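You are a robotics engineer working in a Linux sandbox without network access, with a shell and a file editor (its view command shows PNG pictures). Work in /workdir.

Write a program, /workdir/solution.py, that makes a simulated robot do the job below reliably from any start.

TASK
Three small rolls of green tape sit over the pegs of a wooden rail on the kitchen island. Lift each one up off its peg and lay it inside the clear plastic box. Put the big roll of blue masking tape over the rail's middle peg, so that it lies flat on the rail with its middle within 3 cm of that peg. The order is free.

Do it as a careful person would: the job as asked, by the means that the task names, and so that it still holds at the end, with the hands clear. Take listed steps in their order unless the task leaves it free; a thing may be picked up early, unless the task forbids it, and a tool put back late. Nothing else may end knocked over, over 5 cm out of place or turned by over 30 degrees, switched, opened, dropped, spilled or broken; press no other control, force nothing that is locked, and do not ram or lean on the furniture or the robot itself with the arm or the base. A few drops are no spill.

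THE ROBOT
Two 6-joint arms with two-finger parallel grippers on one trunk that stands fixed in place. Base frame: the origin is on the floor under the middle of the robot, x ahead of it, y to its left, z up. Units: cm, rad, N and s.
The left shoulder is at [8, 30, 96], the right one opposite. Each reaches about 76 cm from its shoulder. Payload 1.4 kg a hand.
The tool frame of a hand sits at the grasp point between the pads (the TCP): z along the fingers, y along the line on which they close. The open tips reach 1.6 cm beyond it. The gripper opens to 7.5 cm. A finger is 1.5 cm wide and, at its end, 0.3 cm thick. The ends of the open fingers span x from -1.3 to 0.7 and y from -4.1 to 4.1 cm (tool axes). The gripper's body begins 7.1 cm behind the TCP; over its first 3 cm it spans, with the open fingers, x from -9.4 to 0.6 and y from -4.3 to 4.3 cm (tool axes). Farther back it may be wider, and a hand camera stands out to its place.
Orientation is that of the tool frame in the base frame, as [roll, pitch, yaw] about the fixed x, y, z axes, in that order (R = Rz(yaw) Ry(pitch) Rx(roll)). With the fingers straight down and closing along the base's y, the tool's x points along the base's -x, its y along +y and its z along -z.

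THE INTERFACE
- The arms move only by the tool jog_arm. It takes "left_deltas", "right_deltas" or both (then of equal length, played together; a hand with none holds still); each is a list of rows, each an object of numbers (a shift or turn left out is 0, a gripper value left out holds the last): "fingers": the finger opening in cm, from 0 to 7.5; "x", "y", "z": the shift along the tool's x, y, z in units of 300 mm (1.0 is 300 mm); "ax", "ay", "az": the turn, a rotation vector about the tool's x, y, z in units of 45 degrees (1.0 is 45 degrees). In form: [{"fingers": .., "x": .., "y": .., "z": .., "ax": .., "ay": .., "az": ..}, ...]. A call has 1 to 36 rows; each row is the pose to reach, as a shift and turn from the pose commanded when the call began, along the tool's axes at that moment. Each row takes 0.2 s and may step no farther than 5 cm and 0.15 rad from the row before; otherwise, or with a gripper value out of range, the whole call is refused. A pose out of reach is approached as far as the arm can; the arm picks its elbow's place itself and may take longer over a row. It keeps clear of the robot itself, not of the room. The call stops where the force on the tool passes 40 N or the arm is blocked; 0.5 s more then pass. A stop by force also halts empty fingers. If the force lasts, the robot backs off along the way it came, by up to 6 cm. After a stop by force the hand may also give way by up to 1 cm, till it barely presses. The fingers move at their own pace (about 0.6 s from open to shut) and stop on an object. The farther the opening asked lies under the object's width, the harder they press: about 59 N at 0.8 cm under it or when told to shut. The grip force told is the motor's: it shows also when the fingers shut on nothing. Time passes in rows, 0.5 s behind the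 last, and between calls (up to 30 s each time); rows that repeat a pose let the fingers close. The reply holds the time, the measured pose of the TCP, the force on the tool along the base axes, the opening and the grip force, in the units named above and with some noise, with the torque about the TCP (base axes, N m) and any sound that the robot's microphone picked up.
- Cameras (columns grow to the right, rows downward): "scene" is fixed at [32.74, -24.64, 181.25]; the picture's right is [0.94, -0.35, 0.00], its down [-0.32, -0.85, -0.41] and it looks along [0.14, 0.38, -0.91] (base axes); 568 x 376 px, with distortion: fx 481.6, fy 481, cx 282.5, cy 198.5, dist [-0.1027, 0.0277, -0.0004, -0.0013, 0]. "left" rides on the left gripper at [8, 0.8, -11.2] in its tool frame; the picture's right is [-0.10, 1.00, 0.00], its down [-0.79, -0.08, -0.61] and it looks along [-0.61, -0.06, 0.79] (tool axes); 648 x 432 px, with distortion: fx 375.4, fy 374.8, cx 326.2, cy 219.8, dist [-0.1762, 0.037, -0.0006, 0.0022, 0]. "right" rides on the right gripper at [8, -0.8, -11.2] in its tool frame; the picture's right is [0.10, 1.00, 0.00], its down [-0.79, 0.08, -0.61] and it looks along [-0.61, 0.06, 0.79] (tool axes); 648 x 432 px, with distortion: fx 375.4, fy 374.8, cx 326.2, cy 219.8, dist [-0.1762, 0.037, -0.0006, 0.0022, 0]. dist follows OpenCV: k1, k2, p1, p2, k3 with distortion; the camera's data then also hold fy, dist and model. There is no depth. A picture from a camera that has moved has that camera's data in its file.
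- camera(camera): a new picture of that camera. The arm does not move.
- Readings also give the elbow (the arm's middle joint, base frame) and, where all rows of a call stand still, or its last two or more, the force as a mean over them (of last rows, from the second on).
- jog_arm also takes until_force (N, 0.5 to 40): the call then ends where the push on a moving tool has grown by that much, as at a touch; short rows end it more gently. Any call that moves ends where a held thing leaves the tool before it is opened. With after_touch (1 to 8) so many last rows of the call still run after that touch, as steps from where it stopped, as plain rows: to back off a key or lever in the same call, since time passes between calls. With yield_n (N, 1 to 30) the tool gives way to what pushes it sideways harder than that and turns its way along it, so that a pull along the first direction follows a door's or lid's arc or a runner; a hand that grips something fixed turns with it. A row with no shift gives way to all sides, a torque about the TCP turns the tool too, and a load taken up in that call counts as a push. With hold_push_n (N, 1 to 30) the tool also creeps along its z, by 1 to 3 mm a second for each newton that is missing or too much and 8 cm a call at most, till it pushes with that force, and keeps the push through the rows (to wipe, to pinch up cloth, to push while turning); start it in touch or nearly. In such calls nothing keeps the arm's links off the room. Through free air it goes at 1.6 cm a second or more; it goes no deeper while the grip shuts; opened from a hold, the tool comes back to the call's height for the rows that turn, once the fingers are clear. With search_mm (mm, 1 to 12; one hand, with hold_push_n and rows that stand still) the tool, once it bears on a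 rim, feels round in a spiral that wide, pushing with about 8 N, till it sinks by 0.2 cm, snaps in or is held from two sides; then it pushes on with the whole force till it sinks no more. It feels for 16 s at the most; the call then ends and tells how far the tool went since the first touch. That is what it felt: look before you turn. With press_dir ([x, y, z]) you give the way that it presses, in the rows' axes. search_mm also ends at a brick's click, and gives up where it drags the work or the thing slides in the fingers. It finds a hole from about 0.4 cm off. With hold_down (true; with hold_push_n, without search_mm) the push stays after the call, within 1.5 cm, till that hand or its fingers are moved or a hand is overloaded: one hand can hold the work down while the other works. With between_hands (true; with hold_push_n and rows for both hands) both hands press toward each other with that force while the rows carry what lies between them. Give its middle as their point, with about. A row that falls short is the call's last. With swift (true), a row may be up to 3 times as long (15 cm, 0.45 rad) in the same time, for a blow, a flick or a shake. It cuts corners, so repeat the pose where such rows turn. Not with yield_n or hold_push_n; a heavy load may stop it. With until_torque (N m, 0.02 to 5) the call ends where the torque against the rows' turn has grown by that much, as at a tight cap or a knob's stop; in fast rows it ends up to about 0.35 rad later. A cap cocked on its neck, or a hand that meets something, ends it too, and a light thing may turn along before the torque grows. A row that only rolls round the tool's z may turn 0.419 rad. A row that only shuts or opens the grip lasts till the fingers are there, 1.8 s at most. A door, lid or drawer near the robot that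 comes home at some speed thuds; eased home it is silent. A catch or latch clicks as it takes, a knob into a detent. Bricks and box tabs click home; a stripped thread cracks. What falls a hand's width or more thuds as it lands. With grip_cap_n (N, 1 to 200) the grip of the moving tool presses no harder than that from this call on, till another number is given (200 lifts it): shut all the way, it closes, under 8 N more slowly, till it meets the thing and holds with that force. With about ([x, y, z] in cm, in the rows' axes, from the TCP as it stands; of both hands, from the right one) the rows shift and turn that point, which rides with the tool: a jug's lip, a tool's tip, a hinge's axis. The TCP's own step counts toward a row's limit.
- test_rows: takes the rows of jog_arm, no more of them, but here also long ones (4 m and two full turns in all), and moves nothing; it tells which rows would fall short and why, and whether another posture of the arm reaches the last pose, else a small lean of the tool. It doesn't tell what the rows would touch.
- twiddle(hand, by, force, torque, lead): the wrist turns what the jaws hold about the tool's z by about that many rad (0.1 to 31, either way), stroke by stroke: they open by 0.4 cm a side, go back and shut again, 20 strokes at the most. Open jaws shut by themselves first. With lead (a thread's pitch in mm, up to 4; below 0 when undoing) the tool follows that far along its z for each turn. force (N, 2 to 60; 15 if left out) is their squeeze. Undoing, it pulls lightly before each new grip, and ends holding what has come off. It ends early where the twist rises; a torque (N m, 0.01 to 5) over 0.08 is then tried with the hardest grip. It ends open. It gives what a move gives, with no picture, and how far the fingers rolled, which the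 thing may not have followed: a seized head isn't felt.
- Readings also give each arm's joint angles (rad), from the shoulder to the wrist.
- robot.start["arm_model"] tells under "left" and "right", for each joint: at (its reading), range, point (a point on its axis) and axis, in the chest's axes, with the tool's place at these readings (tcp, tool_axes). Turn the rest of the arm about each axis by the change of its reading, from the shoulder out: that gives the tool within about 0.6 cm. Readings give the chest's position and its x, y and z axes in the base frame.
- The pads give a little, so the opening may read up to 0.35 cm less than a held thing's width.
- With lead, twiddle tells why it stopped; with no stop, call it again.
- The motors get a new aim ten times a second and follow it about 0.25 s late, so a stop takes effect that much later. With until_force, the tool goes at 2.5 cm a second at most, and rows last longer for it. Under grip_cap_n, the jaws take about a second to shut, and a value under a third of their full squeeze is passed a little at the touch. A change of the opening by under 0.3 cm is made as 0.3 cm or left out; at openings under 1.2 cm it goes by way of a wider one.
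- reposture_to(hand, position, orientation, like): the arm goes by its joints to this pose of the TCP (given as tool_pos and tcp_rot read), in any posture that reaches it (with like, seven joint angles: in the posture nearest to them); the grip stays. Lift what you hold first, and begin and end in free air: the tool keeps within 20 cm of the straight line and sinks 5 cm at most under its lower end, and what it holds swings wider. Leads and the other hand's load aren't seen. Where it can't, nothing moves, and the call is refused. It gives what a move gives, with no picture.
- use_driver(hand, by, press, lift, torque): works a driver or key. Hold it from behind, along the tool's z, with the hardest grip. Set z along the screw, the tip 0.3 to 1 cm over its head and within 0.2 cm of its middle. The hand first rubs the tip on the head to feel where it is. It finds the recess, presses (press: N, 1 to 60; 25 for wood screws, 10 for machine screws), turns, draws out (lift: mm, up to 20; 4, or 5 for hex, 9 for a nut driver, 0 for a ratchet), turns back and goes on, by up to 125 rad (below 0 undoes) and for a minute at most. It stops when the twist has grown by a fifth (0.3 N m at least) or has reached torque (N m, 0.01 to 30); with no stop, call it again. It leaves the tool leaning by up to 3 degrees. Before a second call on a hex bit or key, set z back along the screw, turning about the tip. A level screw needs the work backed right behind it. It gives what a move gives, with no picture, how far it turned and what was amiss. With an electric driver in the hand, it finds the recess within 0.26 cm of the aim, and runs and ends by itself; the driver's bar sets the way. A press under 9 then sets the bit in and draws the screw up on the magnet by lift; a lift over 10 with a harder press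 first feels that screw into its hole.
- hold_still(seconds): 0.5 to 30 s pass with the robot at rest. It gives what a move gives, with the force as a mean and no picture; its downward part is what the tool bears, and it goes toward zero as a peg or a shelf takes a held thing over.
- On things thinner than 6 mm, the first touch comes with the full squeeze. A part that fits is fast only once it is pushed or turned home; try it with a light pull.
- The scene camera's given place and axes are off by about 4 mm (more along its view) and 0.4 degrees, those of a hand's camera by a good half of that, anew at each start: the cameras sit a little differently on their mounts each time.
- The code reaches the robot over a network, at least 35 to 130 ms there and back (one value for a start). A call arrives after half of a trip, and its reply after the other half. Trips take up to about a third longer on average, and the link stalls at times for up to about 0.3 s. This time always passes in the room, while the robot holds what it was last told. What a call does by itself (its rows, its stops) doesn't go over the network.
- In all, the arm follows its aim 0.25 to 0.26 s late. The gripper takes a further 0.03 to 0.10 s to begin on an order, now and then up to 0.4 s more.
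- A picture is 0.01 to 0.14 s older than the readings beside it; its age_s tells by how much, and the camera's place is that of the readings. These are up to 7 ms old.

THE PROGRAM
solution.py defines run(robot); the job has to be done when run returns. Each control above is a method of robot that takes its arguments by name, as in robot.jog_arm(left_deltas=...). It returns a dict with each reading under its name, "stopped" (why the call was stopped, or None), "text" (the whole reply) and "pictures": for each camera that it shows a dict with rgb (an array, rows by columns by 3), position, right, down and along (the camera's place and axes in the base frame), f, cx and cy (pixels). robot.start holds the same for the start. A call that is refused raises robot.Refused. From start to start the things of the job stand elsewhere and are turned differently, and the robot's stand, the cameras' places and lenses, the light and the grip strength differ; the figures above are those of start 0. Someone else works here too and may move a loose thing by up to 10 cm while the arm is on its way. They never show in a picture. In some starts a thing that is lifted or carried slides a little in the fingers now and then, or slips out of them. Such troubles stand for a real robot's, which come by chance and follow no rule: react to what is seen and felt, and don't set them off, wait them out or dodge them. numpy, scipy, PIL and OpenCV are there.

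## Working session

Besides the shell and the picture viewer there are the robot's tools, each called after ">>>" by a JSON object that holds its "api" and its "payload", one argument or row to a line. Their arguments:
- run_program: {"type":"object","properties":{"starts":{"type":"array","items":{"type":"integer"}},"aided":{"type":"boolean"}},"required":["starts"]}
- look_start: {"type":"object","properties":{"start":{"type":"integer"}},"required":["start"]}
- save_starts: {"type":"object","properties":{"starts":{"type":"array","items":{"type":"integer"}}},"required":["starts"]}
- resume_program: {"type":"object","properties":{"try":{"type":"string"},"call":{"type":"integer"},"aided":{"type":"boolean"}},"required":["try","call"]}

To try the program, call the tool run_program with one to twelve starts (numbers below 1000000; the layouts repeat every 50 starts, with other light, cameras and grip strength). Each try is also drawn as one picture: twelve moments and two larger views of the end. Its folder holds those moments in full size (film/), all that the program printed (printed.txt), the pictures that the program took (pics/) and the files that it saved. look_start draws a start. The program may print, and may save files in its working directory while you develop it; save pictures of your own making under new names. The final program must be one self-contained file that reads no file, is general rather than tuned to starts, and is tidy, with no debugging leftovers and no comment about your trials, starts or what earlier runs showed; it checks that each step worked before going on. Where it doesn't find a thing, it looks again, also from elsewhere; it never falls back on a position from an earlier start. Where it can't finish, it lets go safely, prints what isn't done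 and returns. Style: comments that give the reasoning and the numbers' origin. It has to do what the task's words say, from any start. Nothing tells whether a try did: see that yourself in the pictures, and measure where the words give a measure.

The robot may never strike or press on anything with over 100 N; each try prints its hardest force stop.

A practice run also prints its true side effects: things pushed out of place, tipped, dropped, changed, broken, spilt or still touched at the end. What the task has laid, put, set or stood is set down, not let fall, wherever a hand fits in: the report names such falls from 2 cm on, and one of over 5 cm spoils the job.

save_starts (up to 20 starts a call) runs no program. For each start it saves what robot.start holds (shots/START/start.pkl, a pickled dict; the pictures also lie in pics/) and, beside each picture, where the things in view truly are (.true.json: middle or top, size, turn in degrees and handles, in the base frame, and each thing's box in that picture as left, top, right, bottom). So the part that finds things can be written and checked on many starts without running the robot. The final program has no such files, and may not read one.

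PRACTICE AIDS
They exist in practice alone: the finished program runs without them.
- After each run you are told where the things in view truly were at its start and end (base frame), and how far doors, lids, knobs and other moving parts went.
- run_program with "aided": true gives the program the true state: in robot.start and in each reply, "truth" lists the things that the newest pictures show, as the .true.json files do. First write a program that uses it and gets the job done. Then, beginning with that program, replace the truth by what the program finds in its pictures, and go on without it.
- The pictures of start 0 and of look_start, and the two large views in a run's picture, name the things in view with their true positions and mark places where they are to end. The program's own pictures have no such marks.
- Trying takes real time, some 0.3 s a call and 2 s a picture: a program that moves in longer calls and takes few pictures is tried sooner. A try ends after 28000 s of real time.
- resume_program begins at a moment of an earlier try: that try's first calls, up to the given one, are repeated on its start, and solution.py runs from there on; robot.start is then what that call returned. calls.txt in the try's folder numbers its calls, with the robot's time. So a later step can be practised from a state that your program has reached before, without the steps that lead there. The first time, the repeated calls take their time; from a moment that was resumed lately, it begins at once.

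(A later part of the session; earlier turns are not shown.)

```bash
cd /workdir; cat src/a_base.py src/b_vision.py
```

```text
"""Move three green tape rolls from their pegs into the clear box, then ring the middle peg
with the blue roll.

The scene camera tells roughly where things are. Every grasp and every placing is then aimed
with the hand's own camera, because the arm's readings are off by several degrees, while the
camera rides with the fingers.

Over the rail the hand has to lean far forward to reach, and round a roll the fingers are too
wide for the box. So each green roll is taken across its middle off the peg, set down on the
island, and taken again by its wall with a steep hand, which fits down to the box's floor.

Units: cm, N and s; angles in rad unless noted.
"""
from collections import namedtuple
from itertools import permutations, product

import cv2
import numpy as np
from scipy.optimize import least_squares
from scipy.spatial.transform import Rotation

UP = np.array([0.0, 0.0, 1.0])

# Measured sizes of the island and of the things of the job.
TABLE = 88.85                       # height of the island's top
RAIL_TOP = TABLE + 3.75
RAIL_HALF = np.array([13.0, 3.0])   # half length and half width
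PEG_PITCH = 8.0
PEG_TOP = RAIL_TOP + 2.7
BOX_RIM = TABLE + 5.85              # height of the middle of the rim's bead
BOX_FLOOR = TABLE + 0.35
BOX_HALF = np.array([8.1, 4.5])     # half length and half width over the rim
BOX_FLOOR_HALF = np.array([6.8, 3.25])
BOX_CORNER = 2.2                    # radius of the rim's corners
# The box's rim and its tub from outside, each between two outlines (half sizes, corner, height).
BOX_PARTS = [[((8.08, 4.48), 2.4, BOX_RIM + 0.15), ((8.08, 4.48), 2.4, BOX_RIM - 0.2)],
             [((7.65, 4.05), 2.0, BOX_RIM - 0.2), ((7.05, 3.53), 1.7, TABLE + 0.2)]]

# What the arms can reach of the island, as a centre and a reach in x and y.
WORK_AREA = (np.array([58.0, 0.0, 0.0]), (30.0, 56.0))

# A kind of roll: how many there are, outer radius, half height, radius at which its colour ends
# inside, and the weights of red, green and blue that make its colour stand out from wood, grey
# and the pale blue floor.
Roll = namedtuple("Roll", "name number radius half bore weights")
GREEN = Roll("green roll", 3, 3.08, 0.95, 2.02, (-0.7, 1.0, -0.3))
BLUE = Roll("blue roll", 1, 4.70, 1.80, 3.80, (0.0, -1.0, 1.0))


# ---------------------------------------------------------------- geometry

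def turn(vector):
    """Rotation matrix of a rotation vector."""
    return Rotation.from_rotvec(vector).as_matrix()


def turn_of(matrix):
    """Rotation vector of a rotation matrix."""
    return Rotation.from_matrix(matrix).as_rotvec()


def norm(vector):
    return float(np.linalg.norm(vector))


def heading(angle):
    return np.stack([np.cos(angle), np.sin(angle), 0 * angle], -1)


def at_height(point, z):
    return np.array([point[0], point[1], z])


def apart(a, b):
    """Distance of two points as seen from above."""
    return norm(a[:2] - b[:2])


def tilt_of(axis):
    """Angle between a roll's axis and the vertical."""
    return float(np.arccos(min(1.0, abs(axis[2]))))


def tipping(axis):
    """The shortest rotation that takes the vertical to an axis."""
    return Rotation.align_vectors([axis], [UP])[0].as_matrix()


def hand_axes(azimuth, pitch):
    """Tool axes with a level closing line and the fingers leaning toward azimuth by pitch."""
    azimuth, pitch = np.broadcast_arrays(azimuth, pitch)
    z = np.sin(pitch)[..., None] * heading(azimuth) - np.cos(pitch)[..., None] * UP
    y = heading(azimuth + np.pi / 2)
    return np.stack([np.cross(y, z), y, z], -1)


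def rounded_distance(xy, half, corner):
    """Signed distance from a rounded rectangle about the origin, negative inside."""
    d = np.abs(xy) - (half - corner)
    return np.linalg.norm(np.maximum(d, 0), axis=-1) + np.minimum(d.max(-1), 0) - corner


class Place(namedtuple("Place", "centre yaw")):
    """Where the box or the rail stands; yaw is the direction of its length."""

    @property
    def axes(self):
        return turn(self.yaw * UP)

    def local(self, points):
        return ((points - self.centre) @ self.axes)[..., :2]

    def to_room(self, points):
        return self.centre + points @ self.axes.T

    def carry(self, point, before):
        """Where a point is that has ridden along from an earlier place to this one."""
        return self.centre + self.axes @ before.axes.T @ (point - before.centre)


# ---------------------------------------------------------------- pictures

class View:
    """A picture with its lens and its camera's place (rows of axes: right, down, along)."""

    def __init__(self, picture):
        self.rgb = cv2.GaussianBlur(picture["rgb"].astype(np.float32), (0, 0), 0.7)
        self.position = np.array(picture["position"], float)
        given = [picture["right"], picture["down"], picture["along"]]
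        u, _, vt = np.linalg.svd(np.array(given, float))
        self.axes = u @ vt
        self.focal = np.array([picture["f"], picture.get("fy", picture["f"])])
        self.middle = np.array([picture["cx"], picture["cy"]])
        self.dist = np.array(picture.get("dist", np.zeros(5)), float)
        # The robot is dark and grey; nothing of the job is.
        bright = self.rgb.max(2)
        self.dark = ((bright < 90) & (bright - self.rgb.min(2) < 18)).astype(np.float32)
        # How strongly each pixel has a roll's colour; linear, so that edges stay in place.
        self.tint = {roll: self.rgb @ np.float32(roll.weights) / 255 for roll in (GREEN, BLUE)}
        # The same without the brightness: 0 on wood, and cut off at 0.2, which a roll passes.
        self.purity = {roll: np.clip(tint * 255 / (bright + 25), 0, 0.2)
                       for roll, tint in self.tint.items()}
        # The log ratio of blue to red, which light and shade leave alone.
        self.blueness = np.log((self.rgb[..., 2] + 20) / (self.rgb[..., 0] + 20))

    def project(self, points):
        seen = (points - self.position) @ self.axes.T
        depth = np.maximum(seen[..., 2], 0.01)
        x, y = seen[..., 0] / depth, seen[..., 1] / depth
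        k1, k2, p1, p2, k3 = self.dist
        r2 = x * x + y * y
        gain = 1 + r2 * (k1 + r2 * (k2 + r2 * k3))
        bent = np.stack([x * gain + 2 * p1 * x * y + p2 * (r2 + 2 * x * x),
                         y * gain + 2 * p2 * x * y + p1 * (r2 + 2 * y * y)], -1)
        return np.clip(bent * self.focal + self.middle, -9999, 9999)

    def outward(self, points, tangents):
        """Pixels of points on an outline, and the outline's outward normals in the picture."""
        pixels = self.project(points)
        along = self.project(points + 0.01 * tangents) - pixels
        along /= np.linalg.norm(along, axis=1, keepdims=True) + 1e-9
        return pixels, np.column_stack([-along[:, 1], along[:, 0]])

    def shows(self, points):
        """Whether points lie within the picture."""
        seen = (points - self.position) @ self.axes.T
        pixels = self.project(points)
        # Far off the axis the lens model folds points back into the picture.
        ahead = np.linalg.norm(seen[..., :2], axis=-1) < 1.5 * seen[..., 2]
        return ahead & ((pixels >= 0) & (pixels < self.dark.shape[::-1])).all(-1)

    def behind(self, point, z):
        """Where the line of sight through a point reaches height z."""
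        way = point - self.position
        return self.position + way * (z - self.position[2]) / way[2]

    def pixels_per_cm(self, point):
        return self.focal[0] / norm(point - self.position)


def sample(image, pixels, outside=0.0):
    """Values of an image at an array of pixels with one or two leading dimensions."""
    grid = pixels.astype(np.float32).reshape(len(pixels), -1, 2)
    values = cv2.remap(image, grid, None, cv2.INTER_LINEAR, borderValue=(outside,) * 4)
    return values.reshape(pixels.shape[:-1] + image.shape[2:])


def level_grid(centre, reach, cell):
    """Points of a level grid that reaches so far in x and y from its centre."""
    x, y = np.meshgrid(*[np.arange(-r, r + cell / 2, cell) for r in reach])
    return centre + np.stack([x, y, 0 * x], -1)


# ---------------------------------------------------------------- finding rolls

Sighting = namedtuple("Sighting", "roll centre axis support")


def roll_outline(roll, centre, axis, eye, count=48):
    """Points and tangents of the edges at which a roll's colour ends, seen from eye."""
    height = (eye - centre) @ axis
    toward = eye - centre - height * axis
    distance = norm(toward) + 1e-6
    toward /= distance
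    aside = np.cross(axis, toward)
    angles = (np.arange(count) + 0.5) * 2 * np.pi / count
    radial = np.outer(np.cos(angles), toward) + np.outer(np.sin(angles), aside)
    along = np.cross(axis, radial)
    wall_seen = np.cos(angles) > roll.radius / distance
    points, tangents = [], []
    for side in (1, -1):
        face = centre + side * roll.half * axis
        face_seen = side * height > roll.half
        # A rim is on the silhouette where just one of the two surfaces at it shows.
        edge = wall_seen != face_seen
        points.append(face + roll.radius * radial[edge])
        tangents.append(along[edge] * (side if face_seen else -side))
        if side * height > roll.half + 0.12 * distance:
            points.append(face + roll.bore * radial[::2])
            tangents.append(-side * along[::2])
        if distance > 1.5 * roll.radius:
            graze = np.arccos(roll.radius / distance)
            flank = roll.radius * (np.cos(graze) * toward + side * np.sin(graze) * aside)
            points.append(centre + flank + np.outer(np.linspace(-0.7, 0.7, 5) * roll.half, axis))
            tangents.append(np.tile(side * axis, (5, 1)))
    return np.vstack(points), np.vstack(tangents)


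def strongest_edges(image, pixels, normals, window):
    """Offset along each normal at which the image falls most steeply, and by how much."""
    steps = np.arange(-window - 1.5, window + 1.6, 0.5)
    profile = sample(image, pixels[:, None] + steps[:, None] * normals[:, None], np.nan)
    fall = np.nan_to_num(profile[:, :-4] - profile[:, 4:])
    steps = steps[2:-2]
    best = np.argmax(fall * (1 - 0.3 * (steps / steps[-1]) ** 2), 1).clip(1, len(steps) - 2)
    before, peak, after = (fall[np.arange(len(best)), best + i] for i in (-1, 0, 1))
    between = np.clip((before - after) / (2 * (before - 2 * peak + after) - 1e-9), -1, 1)
    return steps[best] + 0.5 * between, peak


def fit_roll(view, roll, centre, axis, height_doubt, axis_doubt):
    """Fit a roll's outline to the picture's edges, from a guess that is within 0.7 cm.

    The doubts (cm, rad) say how far the guessed height and axis may be off. The support of
    the result is the share of the unhidden outline that lies on an edge.
    """
    scale = view.pixels_per_cm(centre)
    state = np.zeros(6)                                  # shift and turn from the guess
    for reach in (0.8, 0.5, 0.3, 0.15, 0.1):
        rotation = turn(state[3:])
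        points, tangents = roll_outline(roll, centre + state[:3], rotation @ axis, view.position)
        pixels, normals = view.outward(points, tangents)
        window = max(2.0, round(reach * scale))
        offsets, falls = strongest_edges(view.tint[roll], pixels, normals, window)
        edges = pixels + offsets[:, None] * normals
        unhidden = sample(view.dark, pixels, 1.0) < 0.5
        # An edge against the robot may be a finger's edge in front of the roll.
        free = sample(view.dark, edges + 3 * normals, 1.0) < 0.5
        good = free & (falls > 0.03)
        if good.sum() < 16:
            return Sighting(roll, centre, axis, 0.0)
        body = (points[good] - centre - state[:3]) @ rotation

        def misfit(s):
            moved = view.project(centre + s[:3] + body @ turn(s[3:]).T)
            return ((moved - edges[good]) * normals[good]).sum(1)

        for _ in range(3):
            weight = 1 / np.sqrt(1 + (misfit(state) / max(0.5, window / 5)) ** 2)
            state = least_squares(lambda s: np.r_[weight * misfit(s), s[:2] / 3, s[2] / height_doubt,
                                                  s[3:] / axis_doubt], state, max_nfev=4).x
    on_edge = (np.abs(misfit(state)) < 1.0).sum()
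    support = on_edge / max((unhidden & free).sum(), on_edge, 0.5 * len(points))
    return Sighting(roll, centre + state[:3], turn(state[3:]) @ axis, float(support))


def search_roll(view, roll, centre, axis, reach):
    """The place within reach of centre where a roll's outline best encloses its colour, and
    how well it does."""
    points, tangents = roll_outline(roll, centre, axis, view.position, 24)
    _, normals = view.outward(points, tangents)
    band = normals * max(1.5, 0.25 * view.pixels_per_cm(centre))
    across = np.arange(-reach, reach + 0.01, 0.3)
    # The distance shows only in the size, which a far camera can't tell.
    along = across[::2] if norm(centre - view.position) < 50 else [0.0]
    sight = (centre - view.position) / norm(centre - view.position)
    right = np.cross(view.axes[1], sight)
    frame = np.array([right / norm(right), np.cross(sight, right / norm(right)), sight])
    shifts = np.stack(np.meshgrid(across, across, along), -1).reshape(-1, 3) @ frame
    pixels = view.project(points + shifts[:, None])
    purity = view.purity[roll]
    score = (sample(purity, pixels - band) - sample(purity, pixels + band)).mean(1)
    return centre + shifts[np.argmax(score)], score.max()


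def best_supported(sightings):
    return max(sightings, key=lambda seen: seen.support)


def find_roll(view, guess, reach):
    """A roll as it shows within reach of a guess, with about the guessed tilt."""
    centre, _ = search_roll(view, guess.roll, guess.centre, guess.axis, reach)
    return best_supported(fit_roll(view, guess.roll, start, guess.axis, 1.0, 0.1)
                          for start in (guess.centre, centre))


def find_tilted_roll(view, guess, reach):
    """A roll as it shows within reach of a guess, however it is tilted."""
    axes = [turn(tilt * heading(way)) @ UP for tilt in np.radians([15, 35, 55, 80])
            for way in np.linspace(0, 2 * np.pi, round(20 * np.sin(tilt)), endpoint=False)]
    matches = sorted(((*search_roll(view, guess.roll, guess.centre, axis, reach), axis)
                      for axis in axes), key=lambda match: -match[1])
    seen = best_supported(fit_roll(view, guess.roll, centre, axis, 1.0, 0.3)
                          for centre, _, axis in matches[:5])
    return seen._replace(axis=np.copysign(1, seen.axis[2]) * seen.axis)


def ring_spots(view, roll, z, region):
    """Middles of the rings of a roll's colour in a region (centre, reach), put at height z."""
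    cell = 0.25
    grid = level_grid(at_height(region[0], z), region[1], cell)
    purity = sample(view.purity[roll], view.project(grid)) * view.shows(grid)
    radius = np.linalg.norm(level_grid(np.zeros(3), (roll.radius + 3,) * 2, cell), axis=2)
    face = (radius > roll.bore + 0.1) & (radius < roll.radius - 0.1)
    # A ring has another colour inside it and round it, unlike a mark on the blue floor.
    hole, around = radius < 0.5 * roll.bore, np.abs(radius - roll.radius - 2.5) < 0.5
    template = face / face.sum() - 0.7 * hole / hole.sum() - 0.7 * around / around.sum()
    score = cv2.filter2D(purity, -1, template)
    spots = []
    while score.max() > 0.06 and len(spots) < 8:
        spots.append(grid[np.unravel_index(np.argmax(score), score.shape)])
        score[np.linalg.norm(grid - spots[-1], axis=2) < 0.8 * roll.radius] = 0
    return spots


# ---------------------------------------------------------------- finding the rail and the box

SEARCH_CELL = 0.3


def along_line(points, length, marks):
    return np.column_stack([np.interp(marks, length, values) for values in points.T])


def rounded_outline(half, corner, count):
    """Evenly spaced points and outward normals of a level rounded rectangle about the origin."""
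    angles = np.linspace(0, 2 * np.pi, 2000, endpoint=False) + 1e-3
    normals = heading(np.r_[angles, angles[0]])
    points = np.sign(normals) * np.r_[np.subtract(half, corner), 0] + corner * normals
    length = np.r_[0, np.cumsum(np.linalg.norm(np.diff(points, axis=0), axis=1))]
    marks = (np.arange(count) + 0.5) * length[-1] / count
    return along_line(points, length, marks), along_line(normals, length, marks)


def clear_of_things(view):
    """Where a picture shows neither the robot nor a roll, nor their blurred edges."""
    hidden = (view.dark > 0.5) | (view.purity[GREEN] > 0.08) | (view.purity[BLUE] > 0.15)
    return 1 - cv2.dilate(hidden.astype(np.float32), np.ones((7, 7), np.uint8))


def edge_field(view, grid, contrast):
    """On a level grid, arrows up to 1 long that point into a thing which is bluer than the
    island by about contrast. Far stronger edges belong to other things and fade out."""
    blur = max(0.1, 0.4 * SEARCH_CELL * view.pixels_per_cm(grid.mean((0, 1))))
    level = sample(cv2.GaussianBlur(view.blueness, (0, 0), blur), view.project(grid), np.nan)
    level[~view.shows(grid)] = np.nan
    slope = np.gradient(cv2.GaussianBlur(level / contrast, (0, 0), 0.17 / SEARCH_CELL), SEARCH_CELL)
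    slope = np.nan_to_num(np.dstack(slope[::-1]))
    steep = np.linalg.norm(slope, axis=2, keepdims=True)
    clear = sample(clear_of_things(view), view.project(grid))[..., None]
    return clear * slope / np.hypot(steep, 0.5) / (1 + (steep / 5) ** 2)


def outline_match(field, points, normals, yaw):
    """For each cell, how well a field's arrows point into an outline that is turned by yaw."""
    rotation = turn(yaw * UP)
    cells = np.round(points @ rotation.T / SEARCH_CELL).astype(int)
    half = np.abs(cells).max()
    template = np.zeros((2 * half + 1, 2 * half + 1, 2), np.float32)
    np.add.at(template, (cells[:, 1] + half, cells[:, 0] + half), -(normals @ rotation.T)[:, :2])
    padded = np.pad(field.astype(np.float32), ((half, half), (half, half), (0, 0)))
    return cv2.matchTemplate(padded, template / len(points), cv2.TM_CCORR)


def peg_map(view, feet):
    """How much a view looks like a bare peg standing on each of these points, from 0 to 1.

    The pegs are some 30 % yellower than the rail.
    """
    wood = np.where((view.purity[BLUE] > 0.08) | (view.dark > 0.5), np.nan, view.blueness)
    aside = np.cross(feet - view.position, UP)
    aside /= np.linalg.norm(aside, axis=-1, keepdims=True) + 1e-9
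    votes = []
    for z in (0.5, 1.1, 1.7, 2.3):
        left, peg, right = (sample(wood, view.project(feet + z * UP + way * aside), np.nan)
                            for way in (-1.1, 0.0, 1.1))
        votes.append(np.clip(np.nan_to_num(np.minimum(left, right) - peg) / 0.25, 0, 1))
    shown = (np.mean(votes, 0) * view.shows(feet)).astype(np.float32)
    return cv2.GaussianBlur(shown, (0, 0), 0.2 / SEARCH_CELL)


def search_rail(view, region, yaws):
    """The rail in a region (centre, reach), by its outline and its three pegs; and the score.

    The pegs alone are faint from straight above, and the outline alone is easily mistaken.
    """
    tops = level_grid(at_height(region[0], RAIL_TOP), np.add(region[1], RAIL_HALF[0]), SEARCH_CELL)
    # The rail is 8 to 20 % yellower than the island. It ends at its foot on the side toward the
    # camera, and at its top on the far side.
    field = 0.0
    for grid, facing in ((tops - (RAIL_TOP - TABLE) * UP, 1), (tops, -1)):
        arrows = edge_field(view, grid, -0.12)
        away = (arrows * (grid - view.position)[..., :2]).sum(2, keepdims=True)
        field += arrows * (facing * away > 0)
    pegs = peg_map(view, tops)
    # An edge looks like pegs all along, so what shows between the three counts against them.
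    gaps = pegs.copy()
    # A green roll stands in for the peg that it hides; under the blue one there may be pegs.
    for spot in ring_spots(view, GREEN, RAIL_TOP + 2 * GREEN.half, WORK_AREA):
        off = np.linalg.norm((tops - spot)[..., :2], axis=2)
        pegs[off < 2.5] = 0.8 - 0.1 * off[off < 2.5] ** 2
        gaps[off < 5.0] = 0
    for spot in ring_spots(view, BLUE, RAIL_TOP + 2 * BLUE.half, WORK_AREA):
        pegs = np.maximum(pegs, 0.4 * (np.linalg.norm((tops - spot)[..., :2], axis=2) < 6.5))
    points, normals = rounded_outline(RAIL_HALF, 0.1, 200)
    outside = (np.abs(tops - region[0])[..., :2] > region[1]).any(2)
    cells = (tops - tops[0, 0])[..., :2] / SEARCH_CELL
    best = (None, -np.inf)
    for yaw in yaws:
        step = heading(yaw)[:2] * PEG_PITCH / SEARCH_CELL
        row = np.array([sample(pegs, cells + k * step) for k in (-1, 0, 1)])
        score = row.mean(0) + row.min(0) - sum(sample(gaps, cells + k * step) for k in (-0.5, 0.5))
        # The short ends count threefold: they tell the rail from the island's edge.
        score += 2 * outline_match(field, points, normals * [3, 1, 1], yaw)
        score[outside] = -np.inf
        if score.max() > best[1]:
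            best = (Place(tops.reshape(-1, 3)[score.argmax()], yaw), score.max())
    return best


def rail_likeness(view, earlier, rail):
    """How alike two pictures of one camera are round the rail's ends; near 1 if it stayed put."""
    clear = clear_of_things(view) * clear_of_things(earlier)
    edges = [cv2.GaussianBlur(picture.rgb[..., 2], (0, 0), 1) for picture in (view, earlier)]
    edges = [image - cv2.GaussianBlur(image * clear, (0, 0), 2.5)
             / (cv2.GaussianBlur(clear, (0, 0), 2.5) + 1e-6) for image in edges]
    likeness = []
    for way in (1, -1):
        end = np.array([way * (RAIL_HALF[0] + 0.5), 0.0, (TABLE - RAIL_TOP) / 2])
        pixels = view.project(rail.to_room(level_grid(end, (2.0, 4.0), 0.2)))
        now, then = (sample(image * clear, pixels).ravel() for image in edges)
        likeness.append(now @ then / (norm(now) * norm(then) + 1e-6))
    return min(likeness)


def search_box(view, slack, last):
    """The box anywhere in the work area, and the fit's support; slack is the doubt of its height.

    The clear plastic makes what lies behind it about 5 % bluer. That is faint, so the best few
    matches of the rim are each given a closer look, and its last place, if any, a head start.
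    """
    grid = level_grid(at_height(WORK_AREA[0], BOX_RIM), WORK_AREA[1], SEARCH_CELL)
    field = edge_field(view, grid, 0.05)
    points, normals = rounded_outline(BOX_HALF, BOX_CORNER, 160)
    yaws = np.radians(np.arange(0, 180, 4))
    scores = np.array([outline_match(field, points, normals, yaw) for yaw in yaws])
    if last:
        scores += 0.25 * (np.linalg.norm(grid - last.centre, axis=2) < 2)
    fits = []
    for _ in range(3):
        k, i, j = np.unravel_index(scores.argmax(), scores.shape)
        box, support = fit_box(view, Place(grid[i, j], yaws[k]), slack)
        fits.append((scores[k, i, j] + support, box, support))
        scores[:, np.linalg.norm(grid - grid[i, j], axis=2) < 3] = 0
    note("  boxes", *[f"{f[0]:.2f}/{f[2]:.2f}" for f in fits])  # DBG
    return max(fits, key=lambda fit: fit[0])[1:]


def box_silhouette(view, box, count=100):
    """Points (in the box's own axes) on its silhouette, their pixels and outward normals."""
    def flatten(points):
        seen = (box.to_room(points) - view.position) @ view.axes.T
        return (seen[:, :2] / np.maximum(seen[:, 2:], 1.0)).astype(np.float32)

    hulls = []
    for part in BOX_PARTS:
        points = np.vstack([rounded_outline(half, corner, 120)[0] + (z - BOX_RIM) * UP
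                            for half, corner, z in part])
        order = cv2.convexHull(flatten(points), returnPoints=False).ravel()
        hulls.append(points[np.r_[order[::-1], order[-1]]])
    points, tangents = [], []
    for hull, other in permutations(hulls):
        length = np.r_[0, np.cumsum(np.linalg.norm(np.diff(flatten(hull), axis=0), axis=1))]
        marks = (np.arange(count) + 0.5) * length[-1] / count
        here, ahead = (along_line(hull, length, marks + step) for step in (0, 0.4 * marks[0]))
        cover = flatten(other)
        bare = [cv2.pointPolygonTest(cover, spot, False) < 0 for spot in flatten(here).tolist()]
        points.append(here[bare])
        tangents.append((ahead - here)[bare])
    points = np.vstack(points)
    return (points, *view.outward(box.to_room(points), np.vstack(tangents) @ box.axes.T))


def nudge_box(view, box, reach, swing):
    """The place within reach and swing of a guess at which the box's silhouette fits best."""
    scale = view.pixels_per_cm(box.centre)
    clear = clear_of_things(view)
    blueness, weight = (cv2.GaussianBlur(image, (0, 0), max(0.6, 0.1 * scale))
                        for image in (view.blueness * clear, clear))
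    blueness /= weight + 1e-6
    shifts = level_grid(np.zeros(3), (reach, reach), 0.25).reshape(-1, 1, 3)
    best = (-np.inf, box)
    for yaw in box.yaw + np.linspace(-swing, swing, 2 * int(swing / 0.04) + 1):
        turned = Place(box.centre, yaw)
        points, _, normals = box_silhouette(view, turned, 60)
        pixels = view.project(turned.to_room(points) + shifts)
        inner, outer = (pixels + way * max(1.5, 0.25 * scale) * normals for way in (-1, 1))
        rise = sample(blueness, inner) - sample(blueness, outer)
        votes = rise / np.hypot(rise, 0.025) / (1 + (rise / 0.2) ** 2)
        score = (votes * sample(clear, inner) * sample(clear, outer)).mean(1)
        if score.max() > best[0]:
            best = (score.max(), Place(box.centre + shifts[score.argmax(), 0], yaw))
    return best[1]


def fit_box(view, box, height_doubt):
    """Fit the box's silhouette to the picture's edges, from a guess that is within 0.6 cm.

    Returns the place and the share of the unhidden silhouette that lies on an edge.
    """
    scale = view.pixels_per_cm(box.centre)
    blueness = cv2.GaussianBlur(view.blueness, (0, 0), max(0.5, 0.07 * scale))
    clear = clear_of_things(view)
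    state = np.zeros(4)                                  # shift and turn from the guess

    def place(s):
        return Place(box.centre + s[:3], box.yaw + s[3])

    for reach in (0.7, 0.45, 0.3, 0.3):
        points, pixels, out = box_silhouette(view, place(state))
        offsets, falls = strongest_edges(blueness, pixels, out, max(2.0, round(reach * scale)))
        edges = pixels + offsets[:, None] * out
        free = sample(clear, pixels) * sample(clear, edges) > 0.5
        good = free & (falls > 0.008) & (falls < 0.15)
        if good.sum() < 20:
            return box, 0.0

        def misfit(s):
            moved = view.project(place(s).to_room(points))
            return ((moved - edges) * out).sum(1)[good] / max(0.6, 0.07 * scale)

        for _ in range(3):
            weight = 1 / np.sqrt(1 + (misfit(state) * 0.3 / reach) ** 2)
            state = least_squares(lambda s: np.r_[weight * misfit(s), s[:2], s[2] / height_doubt],
                                  state, max_nfev=4).x
    on_edge = (np.abs(misfit(state)) < 1.5).sum()
    return place(state), float(on_edge / max(free.sum(), 0.4 * len(points)))


def find_box(view, guess, reach):
    """The box as it shows in a hand's view within reach of a guess, and the fit's support.

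    Glare in the box can mislead the search, so several heights and the guess itself are tried.
    """
    guesses = [nudge_box(view, Place(guess.centre + z * UP, guess.yaw), reach, 0.08 * reach)
               for z in (-0.5, 0.0, 0.5)]
    return max((fit_box(view, box, 0.3) for box in [guess] + guesses), key=lambda fit: fit[1])


# ---------------------------------------------------------------- finding the fingertips

def camera_offset(view, tcp, axes):
    """How far the hand's camera sits from its given place (tool axes), and the fit's support.

    It is found from the outline of the fully open fingertips, whose true place is known.
    """
    points, tangents = [], []
    for side in (1, -1):
        # The end of the pad, the finger's top, and its outer flank, which thickens backward.
        corners = np.array([[-0.5, 3.75, 1.6], [0.6, 3.75, 1.6], [0.6, 4.0, 1.6], [0.6, 4.2, 0.0]])
        corners[:, 1] *= side
        for a, b, count in zip(corners, corners[1:], (8, 3, 8)):
            points.append(a + np.outer(np.linspace(0.2, 0.85, count), b - a))
            tangents.append(np.tile(side * (a - b), (count, 1)))
    points, tangents = tcp + np.vstack(points) @ axes.T, np.vstack(tangents) @ axes.T
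    darkness = -np.minimum(view.rgb.max(2), 170) / 255
    _, normals = view.outward(points, tangents)
    across = np.arange(-0.9, 0.91, 0.075)
    shifts = np.stack(np.meshgrid(across, across, across[::3]), -1).reshape(-1, 3) @ view.axes
    pixels = view.project(points + shifts[:, None])
    contrast = sample(darkness, pixels - 2 * normals) - sample(darkness, pixels + 2 * normals)
    shift = shifts[np.argmax(np.minimum(contrast, 0.15).mean(1))]
    pixels = view.project(points + shift)
    offsets, falls = strongest_edges(darkness, pixels, normals, 3)
    edges = pixels + offsets[:, None] * normals

    def misfit(s):
        return ((view.project(points + s) - edges) * normals).sum(1) * (falls > 0.06)

    shift = least_squares(lambda s: np.r_[misfit(s), s], shift, loss="cauchy").x
    return -shift @ axes, float(((np.abs(misfit(shift)) < 1.2) & (falls > 0.06)).mean())
```

```bash
cd /workdir; cat src/c_arm.py src/d_scene.py
```

```text
# ---------------------------------------------------------------- the arms

class Trouble(Exception):
    """A step did not work out; the caller may look again and retry."""


def straight(start, end, step=2.0):
    """Poses on the straight way between two; the last comes twice, to let the arm catch up."""
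    way, swing = end[0] - start[0], turn_of(start[1].T @ end[1])
    count = int(np.clip(np.ceil(max(norm(way) / step, norm(swing) / 0.08)), 1, 35))
    shares = np.r_[np.arange(1, count + 1) / count, 1.0]
    return [(start[0] + way * share, start[1] @ turn(swing * share)) for share in shares]


class Arm:
    """One arm, moved and read in the scene camera's frame.

    The readings' error behaves like fixed offsets of the six joints. These, and the shift of
    the scene camera's frame, are estimated from the rolls that the hand's camera sees.
    """

    OPEN = 7.5

    def __init__(self, robot, side):
        self.robot, self.side = robot, side
        model = robot.start["arm_model"][side]
        chest = np.array(robot.start["chest position"])
        self.real = [i for i, axis in enumerate(model["axis"]) if norm(axis) > 0.5]
        self.zero = np.array(model["at"])[self.real]
        self.pivots = np.array(model["point"])[self.real] + chest
        self.hinges = np.array([np.divide(model["axis"][i], norm(model["axis"][i])) for i in self.real])
        u, _, vt = np.linalg.svd(np.array(model["tool_axes"]).T)
        self.tool = (np.array(model["tcp"]) + chest, u @ vt)
        # Plans stay off the joints' ends, which leaves room for corrections. The elbow (third
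        # joint) is straight at 0.2 rad, where the arm can't correct its reach at all.
        self.limits = np.array(model["range"])[self.real] + [0.07, -0.07]
        self.limits[2, 0] = 0.6
        self.mount, self.mount_support = np.zeros(3), 0.0
        self.error = np.zeros(9)                        # six joint offsets, then the shift
        self.doubt = self.first_doubt()
        self.read(robot.start)
        self.command = self.reading

    # ---- kinematics

    def chain(self, joints):
        """Tool place, tool axes, and the joints' pivots and hinges at one or many postures."""
        angles = joints - self.zero
        rotation = np.broadcast_to(np.eye(3), angles.shape[:-1] + (3, 3))
        shift, pivots, hinges = 0.0, [], []
        for i, (hinge, pivot) in enumerate(zip(self.hinges, self.pivots)):
            pivots.append(rotation @ pivot + shift)
            hinges.append(rotation @ hinge)
            spin, angle = np.cross(np.eye(3), hinge), angles[..., i, None, None]
            rotation = rotation @ (np.eye(3) + np.sin(angle) * spin + (1 - np.cos(angle)) * (spin @ spin))
            shift = pivots[-1] - rotation @ pivot
        return (rotation @ self.tool[0] + shift, rotation @ self.tool[1],
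                np.stack(pivots, -2), np.stack(hinges, -2))

    def bearing(self, points):
        """Direction of points from the shoulder."""
        way = points - self.pivots[0]
        return np.arctan2(way[..., 1], way[..., 0])

    def solve_all(self, tcps, axes, slack=0.0):
        """Joint readings that truly put the tool at many poses; NaN where out of reach."""
        limits = self.limits + slack * np.array([-1, 1])
        limits[2, 0] -= 4 * slack + self.error[2]
        joints = np.tile([0.0, 0.7, 1.0, 0.9, np.pi / 2, 0.0], (len(tcps), 1))
        joints[:, 0] = self.bearing(tcps) * self.hinges[0, 2]
        last = np.full(len(tcps), np.inf)
        busy = np.arange(len(tcps))
        for _ in range(40):
            if not len(busy):
                break
            at, rotation, pivots, hinges = self.chain(joints[busy] + self.error[:6])
            # A turn is weighed as the way of a point 20 cm out.
            miss = np.c_[tcps[busy] - self.error[6:] - at, 20 * turn_of(axes[busy] @ rotation.swapaxes(1, 2))]
            size = np.linalg.norm(miss, axis=1)
            effect = np.concatenate([np.cross(hinges, at[:, None] - pivots), 20 * hinges], 2)
            step = np.linalg.solve(effect @ effect.swapaxes(1, 2) + 0.3 * np.eye(6), effect @ miss[..., None])
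            step = step[..., 0] / np.maximum(1, np.abs(step).max(1) / 0.4)
            joints[busy] = np.clip(joints[busy] + step, *limits.T)
            going = (size > 0.03) & (np.abs(last[busy] - size) > 0.005)
            last[busy] = size
            busy = busy[going]
        joints[last > 0.05] = np.nan
        return joints

    def solve(self, tcp, axes):
        """Joint readings for one pose; the room that plans leave may be used here."""
        joints = self.solve_all(tcp[None], axes[None], slack=0.05)[0]
        if np.isnan(joints[0]):
            raise Trouble("a pose is out of reach")
        return joints

    def first_doubt(self):
        """Covariance of the error before anything is seen.

        Single joints may be off by 6 degrees, but with the fingers down in front of the
        shoulder their effects on the fingertips cancel to within about 5 mm.
        """
        doubt = np.diag(np.r_[np.radians([1.5, 4, 6, 6, 2.5, 3.5]), 0.8, 0.8, 0.3] ** 2)
        posture = self.solve(at_height(self.pivots[1] + [37, 0, 0], 90), hand_axes(0.0, 0.0))
        at, _, pivots, hinges = self.chain(posture)
        effect = np.c_[np.cross(hinges, at - pivots).T, np.zeros((3, 3))]
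        gain = doubt @ effect.T @ np.linalg.inv(effect @ doubt @ effect.T + 0.5 ** 2 * np.eye(3))
        return doubt - gain @ effect @ doubt

    def doubt_again(self):
        """Let the next views overrule what was learnt; a moved roll may have misled it."""
        self.doubt = self.doubt + 0.5 * self.first_doubt()

    def correction(self, error):
        """Rotation and shift that take what is read in this posture to what is true."""
        at, axes, _, _ = self.chain(np.array([self.joints, self.joints + error[:6]]))
        rotation = axes[1] @ axes[0].T
        return rotation, at[1] + error[6:] - rotation @ at[0]

    def read(self, reply):
        self.reading = (np.array(reply[f"{self.side}_tool_pos"], float),
                        Rotation.from_euler("xyz", reply[f"{self.side}_tcp_rot"]).as_matrix())
        self.joints = np.array(reply[f"{self.side}_joint angles"])[self.real]
        self.gap = reply[f"{self.side}_finger_gap"]
        self.force = np.array(reply[f"{self.side}_contact_force"])
        self.update_pose()

    def update_pose(self):
        rotation, shift = self.correction(self.error)
        self.tcp, self.axes = rotation @ self.reading[0] + shift, rotation @ self.reading[1]

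    def lag(self):
        """How far the tool stands off its command."""
        return self.reading[0] - self.command[0]

    # ---- seeing

    def look(self):
        """A picture of the hand's camera, with the camera's best known place."""
        view = View(self.robot.camera(camera=self.side)["pictures"][self.side])
        if self.gap > self.OPEN - 0.1 and self.mount_support < 0.9:
            offset, support = camera_offset(view, *self.reading)
            if support > max(self.mount_support, 0.6):
                self.mount, self.mount_support = offset, support
        view.given = (view.position + self.reading[1] @ self.mount, view.axes)
        self.place_camera(view)
        return view

    def place_camera(self, view):
        rotation, shift = self.correction(self.error)
        view.position, view.axes = rotation @ view.given[0] + shift, view.given[1] @ rotation.T

    def expect(self, view, marks):
        """Where known rolls show in a view, going by the error that fits them all best.

        The green rolls look alike and the error can move one onto its neighbour, so they are
        sought together: likely errors are drawn at random, each round closer to the best ones.
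        """
        _, _, pivots, hinges = self.chain(self.joints + self.error[:6])
        root = np.linalg.cholesky(self.doubt)
        turns = root[:6].T @ hinges
        shifts = root[:6].T @ np.cross(hinges, view.position - pivots) + root[6:].T
        random = np.random.default_rng(0)
        mean, spread = np.zeros(9), 1.5 * np.eye(9)
        for blur in (0.8, 0.5, 0.3, 0.2):
            trials = random.multivariate_normal(mean, spread, 2500)
            rotations, eyes = turn(trials @ turns), view.position + trials @ shifts
            score = -0.002 * (trials ** 2).sum(1)
            for mark in marks:
                points, tangents = roll_outline(mark.roll, mark.centre, mark.axis, view.position, 16)
                width = blur * view.pixels_per_cm(mark.centre)
                band = 0.8 * width * view.outward(points, tangents)[1]
                purity = cv2.GaussianBlur(view.purity[mark.roll], (0, 0), 0.6 * width)
                pixels = view.project(view.position + (points - eyes[:, None]) @ rotations)
                score += (sample(purity, pixels - band) - sample(purity, pixels + band)).mean(1)
            order = np.argsort(-score)[:50]
            mean, spread = (trials[order[0]] + trials[order].mean(0)) / 2, 1.5 * np.cov(trials[order].T)
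        rotation, eye = rotations[order[0]], eyes[order[0]]
        return [mark._replace(centre=view.position + (mark.centre - eye) @ rotation, axis=mark.axis @ rotation)
                for mark in marks]

    def learn(self, view, pairs):
        """Refine the arm's error from (sighting, known roll) pairs, unless they defy belief."""
        root = np.linalg.cholesky(self.doubt)
        rotation, shift = self.correction(self.error)
        centres = (np.array([seen.centre for seen, _ in pairs]) - shift) @ rotation
        axes = np.array([seen.axis for seen, _ in pairs]) @ rotation
        known = np.array([mark.centre for _, mark in pairs])
        # Outlines give a roll's place to 1.5 mm and its tilt to 0.01 rad at 24 cm, less farther off.
        far = np.maximum(1, np.linalg.norm(known - view.position, axis=1) / 24)[:, None]
        weight = np.ones((len(pairs), 1))

        def misfit(change):
            rotation, shift = self.correction(self.error + root @ change)
            return np.c_[(centres @ rotation.T + shift - known) / (0.15 * far ** 2),
                         (axes @ rotation.T)[:, :2] / (0.01 * far)]

        for _ in range(4):
            fit = least_squares(lambda change: np.r_[(weight * misfit(change)).ravel(), change], np.zeros(9),
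                                method="lm")
            weight = 1 / np.sqrt(1 + (misfit(fit.x) ** 2).sum(1, keepdims=True) / 25)
        note("    learn", norm(fit.x), weight.ravel(), np.degrees((self.error + root @ fit.x)[:6]), (self.error + root @ fit.x)[6:])  # DBG
        if norm(fit.x) < 5.5:
            self.error = self.error + root @ fit.x
            self.doubt = root @ np.linalg.inv(fit.jac.T @ fit.jac) @ root.T
            self.place_camera(view)
            self.update_pose()

    def sight(self, rolls):
        """Look, correct the arm's error by the known rolls in view, and return the view."""
        view = self.look()
        # Only rolls that lie flat, and not in a stack, have a well known height and tilt.
        marks = [mark for mark in rolls if tilt_of(mark.axis) < 0.01
                 and sum(apart(mark.centre, other.centre) < 5.5 for other in rolls) == 1
                 and 8 < (mark.centre - view.position) @ view.axes[2] < 45]
        pairs = []
        for mark, guess in zip(marks, self.expect(view, marks)):
            if view.shows(guess.centre):
                seen = find_roll(view, guess, 1.2)
                note("    mark", mark.roll.name[0], mark.centre, seen.centre - mark.centre, seen.axis[:2], seen.support)  # DBG
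                if seen.support > 0.65:
                    pairs.append((seen, mark))
        if pairs:
            self.learn(view, pairs)
        return view

    # ---- moving

    def play(self, poses, fingers=None, **options):
        """Run through poses given as readings; returns whether it got to the last one."""
        origin, axes = self.command
        rows = []
        for at, rotation in poses:
            values = np.r_[(at - origin) @ axes / 30, turn_of(axes.T @ rotation) / (np.pi / 4)]
            row = dict(zip(("x", "y", "z", "ax", "ay", "az"), values.tolist()))
            rows.append(row if fingers is None else dict(row, fingers=float(fingers)))
        before = self.joints
        reply = self.robot.jog_arm(**{f"{self.side}_deltas": rows}, **options)
        self.read(reply)
        # Play and sag change with the posture: by about 1 degree and 3 mm over a long move.
        way = min(1.0, norm(self.joints - before))
        self.doubt += np.diag(np.r_[[0.003] * 3, [0.012] * 3, 0.2, 0.2, 0.2] ** 2) * way
        arrived = not reply["stopped"] and "out of reach" not in reply["text"]
        self.command = poses[-1] if arrived else self.reading
        note("   ", self.side[0], len(rows), "at", self.tcp, "lag", self.reading[0] - poses[-1][0], "F", self.force, "gap", self.gap, reply["stopped"] or "", "" if arrived else "SHORT")  # DBG
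        return arrived

    def shift_to(self, tcp, axes=None, step=2.0, **options):
        """Move straight by what the tool still lacks to this pose.

        The way is added to the present command, so joint friction makes the move fall short
        rather than overshoot, and calling again closes in on the pose.
        """
        origin, start = self.command
        way = (tcp - self.tcp) @ self.correction(self.error)[0]
        end = start if axes is None else start @ self.axes.T @ axes
        return self.play(straight(self.command, (origin + way, end), step), **options)

    def settle(self, tcp, axes, within=0.15, tries=4, **options):
        """Close in on a pose; stops pushing where something holds the tool back."""
        for _ in range(tries):
            if norm(tcp - self.tcp) < within and norm(turn_of(self.axes.T @ axes)) < 0.025:
                return True
            if not self.shift_to(tcp, axes, **options):
                break
            # Friction alone holds the tool back by 1.5 cm at most.
            if norm(self.lag()) > 1.8:
                break
        return norm(tcp - self.tcp) < within

    def lower_to(self, tcp, axes):
        """Go down in short steps, as far as the pose or till something bears the hand.

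        A hand that is borne stays above its command. So does one that friction holds, by up to
        1.7 cm, which is why more is asked where no touch is expected yet.
        """
        for _ in range(12):
            left = self.tcp[2] - tcp[2]
            if left < 0.15 or self.lag()[2] > (1.6 if left < 0.7 else 2.5):
                break
            # The last bit goes slowly, and straight down, so as not to scrape.
            aim = at_height(tcp if left > 0.7 else self.tcp, self.tcp[2] - min(left, 2.0))
            if not self.shift_to(aim, axes, step=0.8 if left > 2.5 else 0.4):
                break

    def rise_to(self, height):
        """Go straight up; the shoulder makes good what friction or the reach's end takes off."""
        if self.tcp[2] < height - 0.7:
            self.shift_to(at_height(self.tcp, height), step=1.0)
        for _ in range(2):
            if self.tcp[2] < height - 0.7:
                posture = self.raised(self.joints, height - self.tcp[2] - min(self.lag()[2], 0))
                self.play(straight(self.command, self.chain(posture)[:2], 1.0))

    def relax(self):
        """Give up most of a push, so that the soft joints don't spring on when it ends."""
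        lag = self.lag()
        if norm(lag) > 0.6:
            self.play([(self.reading[0] - lag * 0.4 / norm(lag), self.command[1])] * 2)

    def raised(self, joints, height):
        """A posture with the tool higher, by the shoulder alone, which keeps the reach."""
        at, _, pivots, hinges = self.chain(joints)
        lever = np.cross(hinges[1], at - pivots[1])[2]
        return joints + np.clip(height / lever, -0.12, 0.12) * np.eye(6)[1]

    def swing_to(self, tcp, axes, **options):
        """Go to a pose with all joints together, so that none can meet its end on the way.

        Friction lets the hand hang up to 2 cm low meanwhile, enough to hook a carried roll on a
        peg. So it rises first and comes down last.
        """
        goal = self.solve(tcp, axes)
        start, end = self.raised(self.joints, 3.5), self.raised(goal, 3.5)
        for count in range(2, 150):
            share = np.linspace(0, 1, count)
            share += 0.6 * (3 * share ** 2 - 2 * share ** 3 - share)            # gentle at both ends
            at, rotations = self.chain(start + np.outer(share, end - start))[:2]
            at[:, 2] = np.maximum(at[:, 2], at[0, 2] + share * (at[-1, 2] - at[0, 2]))   # no dip
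            swings = turn_of(rotations[:-1].swapaxes(1, 2) @ rotations[1:])
            if np.linalg.norm([np.diff(at, axis=0) / 4.0, swings / 0.13], axis=2).max() < 1:
                break
        arc = list(zip(at, rotations))
        poses = straight(self.command, arc[0]) + arc[1:] + straight(arc[-1], self.chain(goal)[:2])
        all(self.play(poses[i:i + 36], **options) for i in range(0, len(poses), 36))
        if norm(self.tcp - tcp) > 4.5:
            raise Trouble(f"the {self.side} arm was stopped on its way")

    def set_fingers(self, gap, rows=5, **options):
        """Open or shut the fingers; they need up to a second to begin and get there."""
        self.play([self.command] * rows, fingers=gap, **options)


# ---------------------------------------------------------------- the scene

class Block(namedtuple("Block", "place half corner top")):
    """An obstacle: a rounded rectangle that stands on the island and reaches up to top."""

    def distance(self, points):
        beside = rounded_distance(self.place.local(points), self.half, self.corner)
        above = points[..., 2] - self.top
        return np.hypot(np.maximum(beside, 0), np.maximum(above, 0)) + np.minimum(np.maximum(beside, above), 0)


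def post(centre, radius, top):
    return Block(Place(centre, 0.0), np.array([radius, radius]), radius, top)


def half_height(roll, axis):
    """How far a roll reaches below and above its centre."""
    upright = np.minimum(np.abs(axis[..., 2]), 1)
    return roll.half * upright + roll.radius * np.sqrt(1 - upright ** 2)


def same(a, b):
    """Whether two sightings are of one roll; stacked rolls in the box lie 3.5 cm apart."""
    return a.roll is b.roll and apart(a.centre, b.centre) < 2.4


class Scene:
    """What one picture tells of the things of the job; what it doesn't show is None or missing.

    slack: how far (cm) the camera's place may be off. The scene camera's is right by definition.
    last: the scene before this one, which tells where to look hardest.
    """

    CELL = 0.5

    def __init__(self, view, slack=0.01, last=None):
        self.view, self.slack = view, slack
        rail, score = search_rail(view, WORK_AREA, np.radians(np.arange(0, 180, 2.5)))
        box, support = search_box(view, slack, last and last.box)
        note("  rail", rail.centre, np.degrees(rail.yaw), score, "box", box.centre, np.degrees(box.yaw), support)  # DBG
        # The rail mostly scores 2 to 3, and other things up to 1.5. In a burnt-out picture it is
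        # found only while it bears its rolls; later it is enough to see that it hasn't moved.
        self.rail = rail if score > 1.6 else None
        if not self.rail and last and last.rail and rail_likeness(view, last.view, last.rail) > 0.8:
            self.rail = last.rail
        self.box = box if support > 0.55 else None      # the true box gives 0.65 or more
        self.rolls = self.find_rolls(GREEN) + self.find_rolls(BLUE)

    # ---- finding

    def map_island(self):
        """Map how far each spot lies from the island's edge and from anything that is on it."""
        self.grid = level_grid(at_height(WORK_AREA[0], TABLE), WORK_AREA[1], self.CELL)
        colour = np.log(sample(self.view.rgb, self.view.project(self.grid)) + 10)
        # Most of what surrounds the rail is bare top; shade changes its brightness alone.
        off = colour - np.median(colour[np.linalg.norm(self.grid - self.rail.centre, axis=2) < 20], 0)
        shade = off.mean(2)
        bare = (np.abs(off - shade[..., None]).max(2) < 0.13) & (shade > -0.5)
        bare = cv2.morphologyEx(bare.astype(np.uint8), cv2.MORPH_OPEN, np.ones((3, 3), np.uint8))
        outline = max(cv2.findContours(bare, cv2.RETR_EXTERNAL, cv2.CHAIN_APPROX_SIMPLE)[0], key=cv2.contourArea)
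        island = cv2.fillConvexPoly(np.zeros_like(bare), cv2.convexHull(outline), 1)
        things = cv2.morphologyEx(island & (1 - bare), cv2.MORPH_OPEN, np.ones((3, 3), np.uint8))
        self.to_edge = cv2.distanceTransform(island, cv2.DIST_L2, 5) * self.CELL
        self.to_things = cv2.distanceTransform(1 - things, cv2.DIST_L2, 5) * self.CELL

    def on_map(self, chart, points, outside):
        return sample(chart, (points - self.grid[0, 0])[..., :2] / self.CELL, outside)

    def rest(self, seen):
        """Move a sighting along its line of sight till it lies on the rail, the box or the island."""
        on_rail, in_box, on_island = (self.view.behind(seen.centre, z + half_height(seen.roll, seen.axis))
                                      for z in (RAIL_TOP, BOX_FLOOR, TABLE))
        centre = on_rail if self.over_rail(on_rail) else in_box if self.in_box(in_box) else on_island
        return seen._replace(centre=centre)

    def find_rolls(self, roll):
        """The rolls of one kind, the clearest first."""
        view, slack, fits = self.view, self.slack, []
        for spot in ring_spots(view, roll, TABLE + 2 * roll.half, WORK_AREA):
            # The spot is the middle of the top face; a first rest tells what the roll lies on.
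            guess = self.rest(Sighting(roll, spot - roll.half * UP, UP, 0.0))
            centre = view.behind(spot, guess.centre[2] + roll.half) - roll.half * UP
            fits.append(fit_roll(view, roll, centre, UP, slack, 0.1 * slack)._replace(axis=UP))
        # In the box the rolls hide parts of each other; elsewhere a poor fit hints at a tilt.
        found = []
        for seen in sorted(fits, key=lambda seen: -seen.support):
            need = 0.35 if self.in_box(seen.centre) else 0.7
            if seen.support < need and len(found) < roll.number and not self.in_box(seen.centre):
                tilted = find_tilted_roll(view, seen, 3.0)
                seen, need = tilted if tilted.support > seen.support + 0.15 else seen, 0.55
            seen = self.rest(seen)
            note("  roll", roll.name, seen.centre, seen.axis, seen.support)  # DBG
            if seen.support > need and not any(same(seen, other) for other in found):
                found.append(seen)
        return sorted(found, key=lambda seen: -seen.support)[:roll.number]

    def complete(self, other):
        """Take over from another scene what this one lacks."""
        if (other.rail and not self.rail) or (other.box and not self.box):
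            self.rail, self.box = self.rail or other.rail, self.box or other.box
            # A roll's place follows from what it lies on.
            self.rolls = self.find_rolls(GREEN) + self.find_rolls(BLUE)
        for seen in other.rolls:
            own = [known for known in self.rolls if known.roll is seen.roll]
            if len(own) < seen.roll.number and not any(same(seen, known) for known in own):
                self.rolls.append(seen)

    def move_box(self, box):
        self.rolls = [seen._replace(centre=box.carry(seen.centre, self.box)) if self.in_box(seen.centre) else seen
                      for seen in self.rolls]
        self.box = box

    # ---- asking

    def rolls_of(self, roll, boxed):
        return [seen for seen in self.rolls if seen.roll is roll and self.in_box(seen.centre) == boxed]

    def over_rail(self, point):
        return self.rail is not None and (np.abs(self.rail.local(point)) < RAIL_HALF).all()

    def in_box(self, point):
        return self.box is not None and rounded_distance(self.box.local(point), BOX_HALF, BOX_CORNER) < -1.5

    def blocks(self):
        blocks = [Block(self.rail, RAIL_HALF, 0.1, RAIL_TOP)]
        blocks += [post(self.rail.centre + k * PEG_PITCH * heading(self.rail.yaw), 0.45, PEG_TOP) for k in (-1, 0, 1)]
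        blocks += [post(seen.centre, seen.roll.radius, seen.centre[2] + half_height(seen.roll, seen.axis))
                   for seen in self.rolls]
        return blocks + ([Block(self.box, BOX_HALF, BOX_CORNER, BOX_RIM + 0.2)] if self.box else [])

    def room_in_box(self, points):
        """Distance of points from the inside of the box's tapered wall."""
        share = np.clip((points[..., 2:] - BOX_FLOOR) / (BOX_RIM - BOX_FLOOR), 0, 1)
        half = BOX_FLOOR_HALF + share * (BOX_HALF - 0.4 - BOX_FLOOR_HALF)
        inside = -rounded_distance(self.box.local(points), half, BOX_CORNER - 0.4)
        return np.maximum(inside, points[..., 2] - BOX_RIM - 0.2)
```

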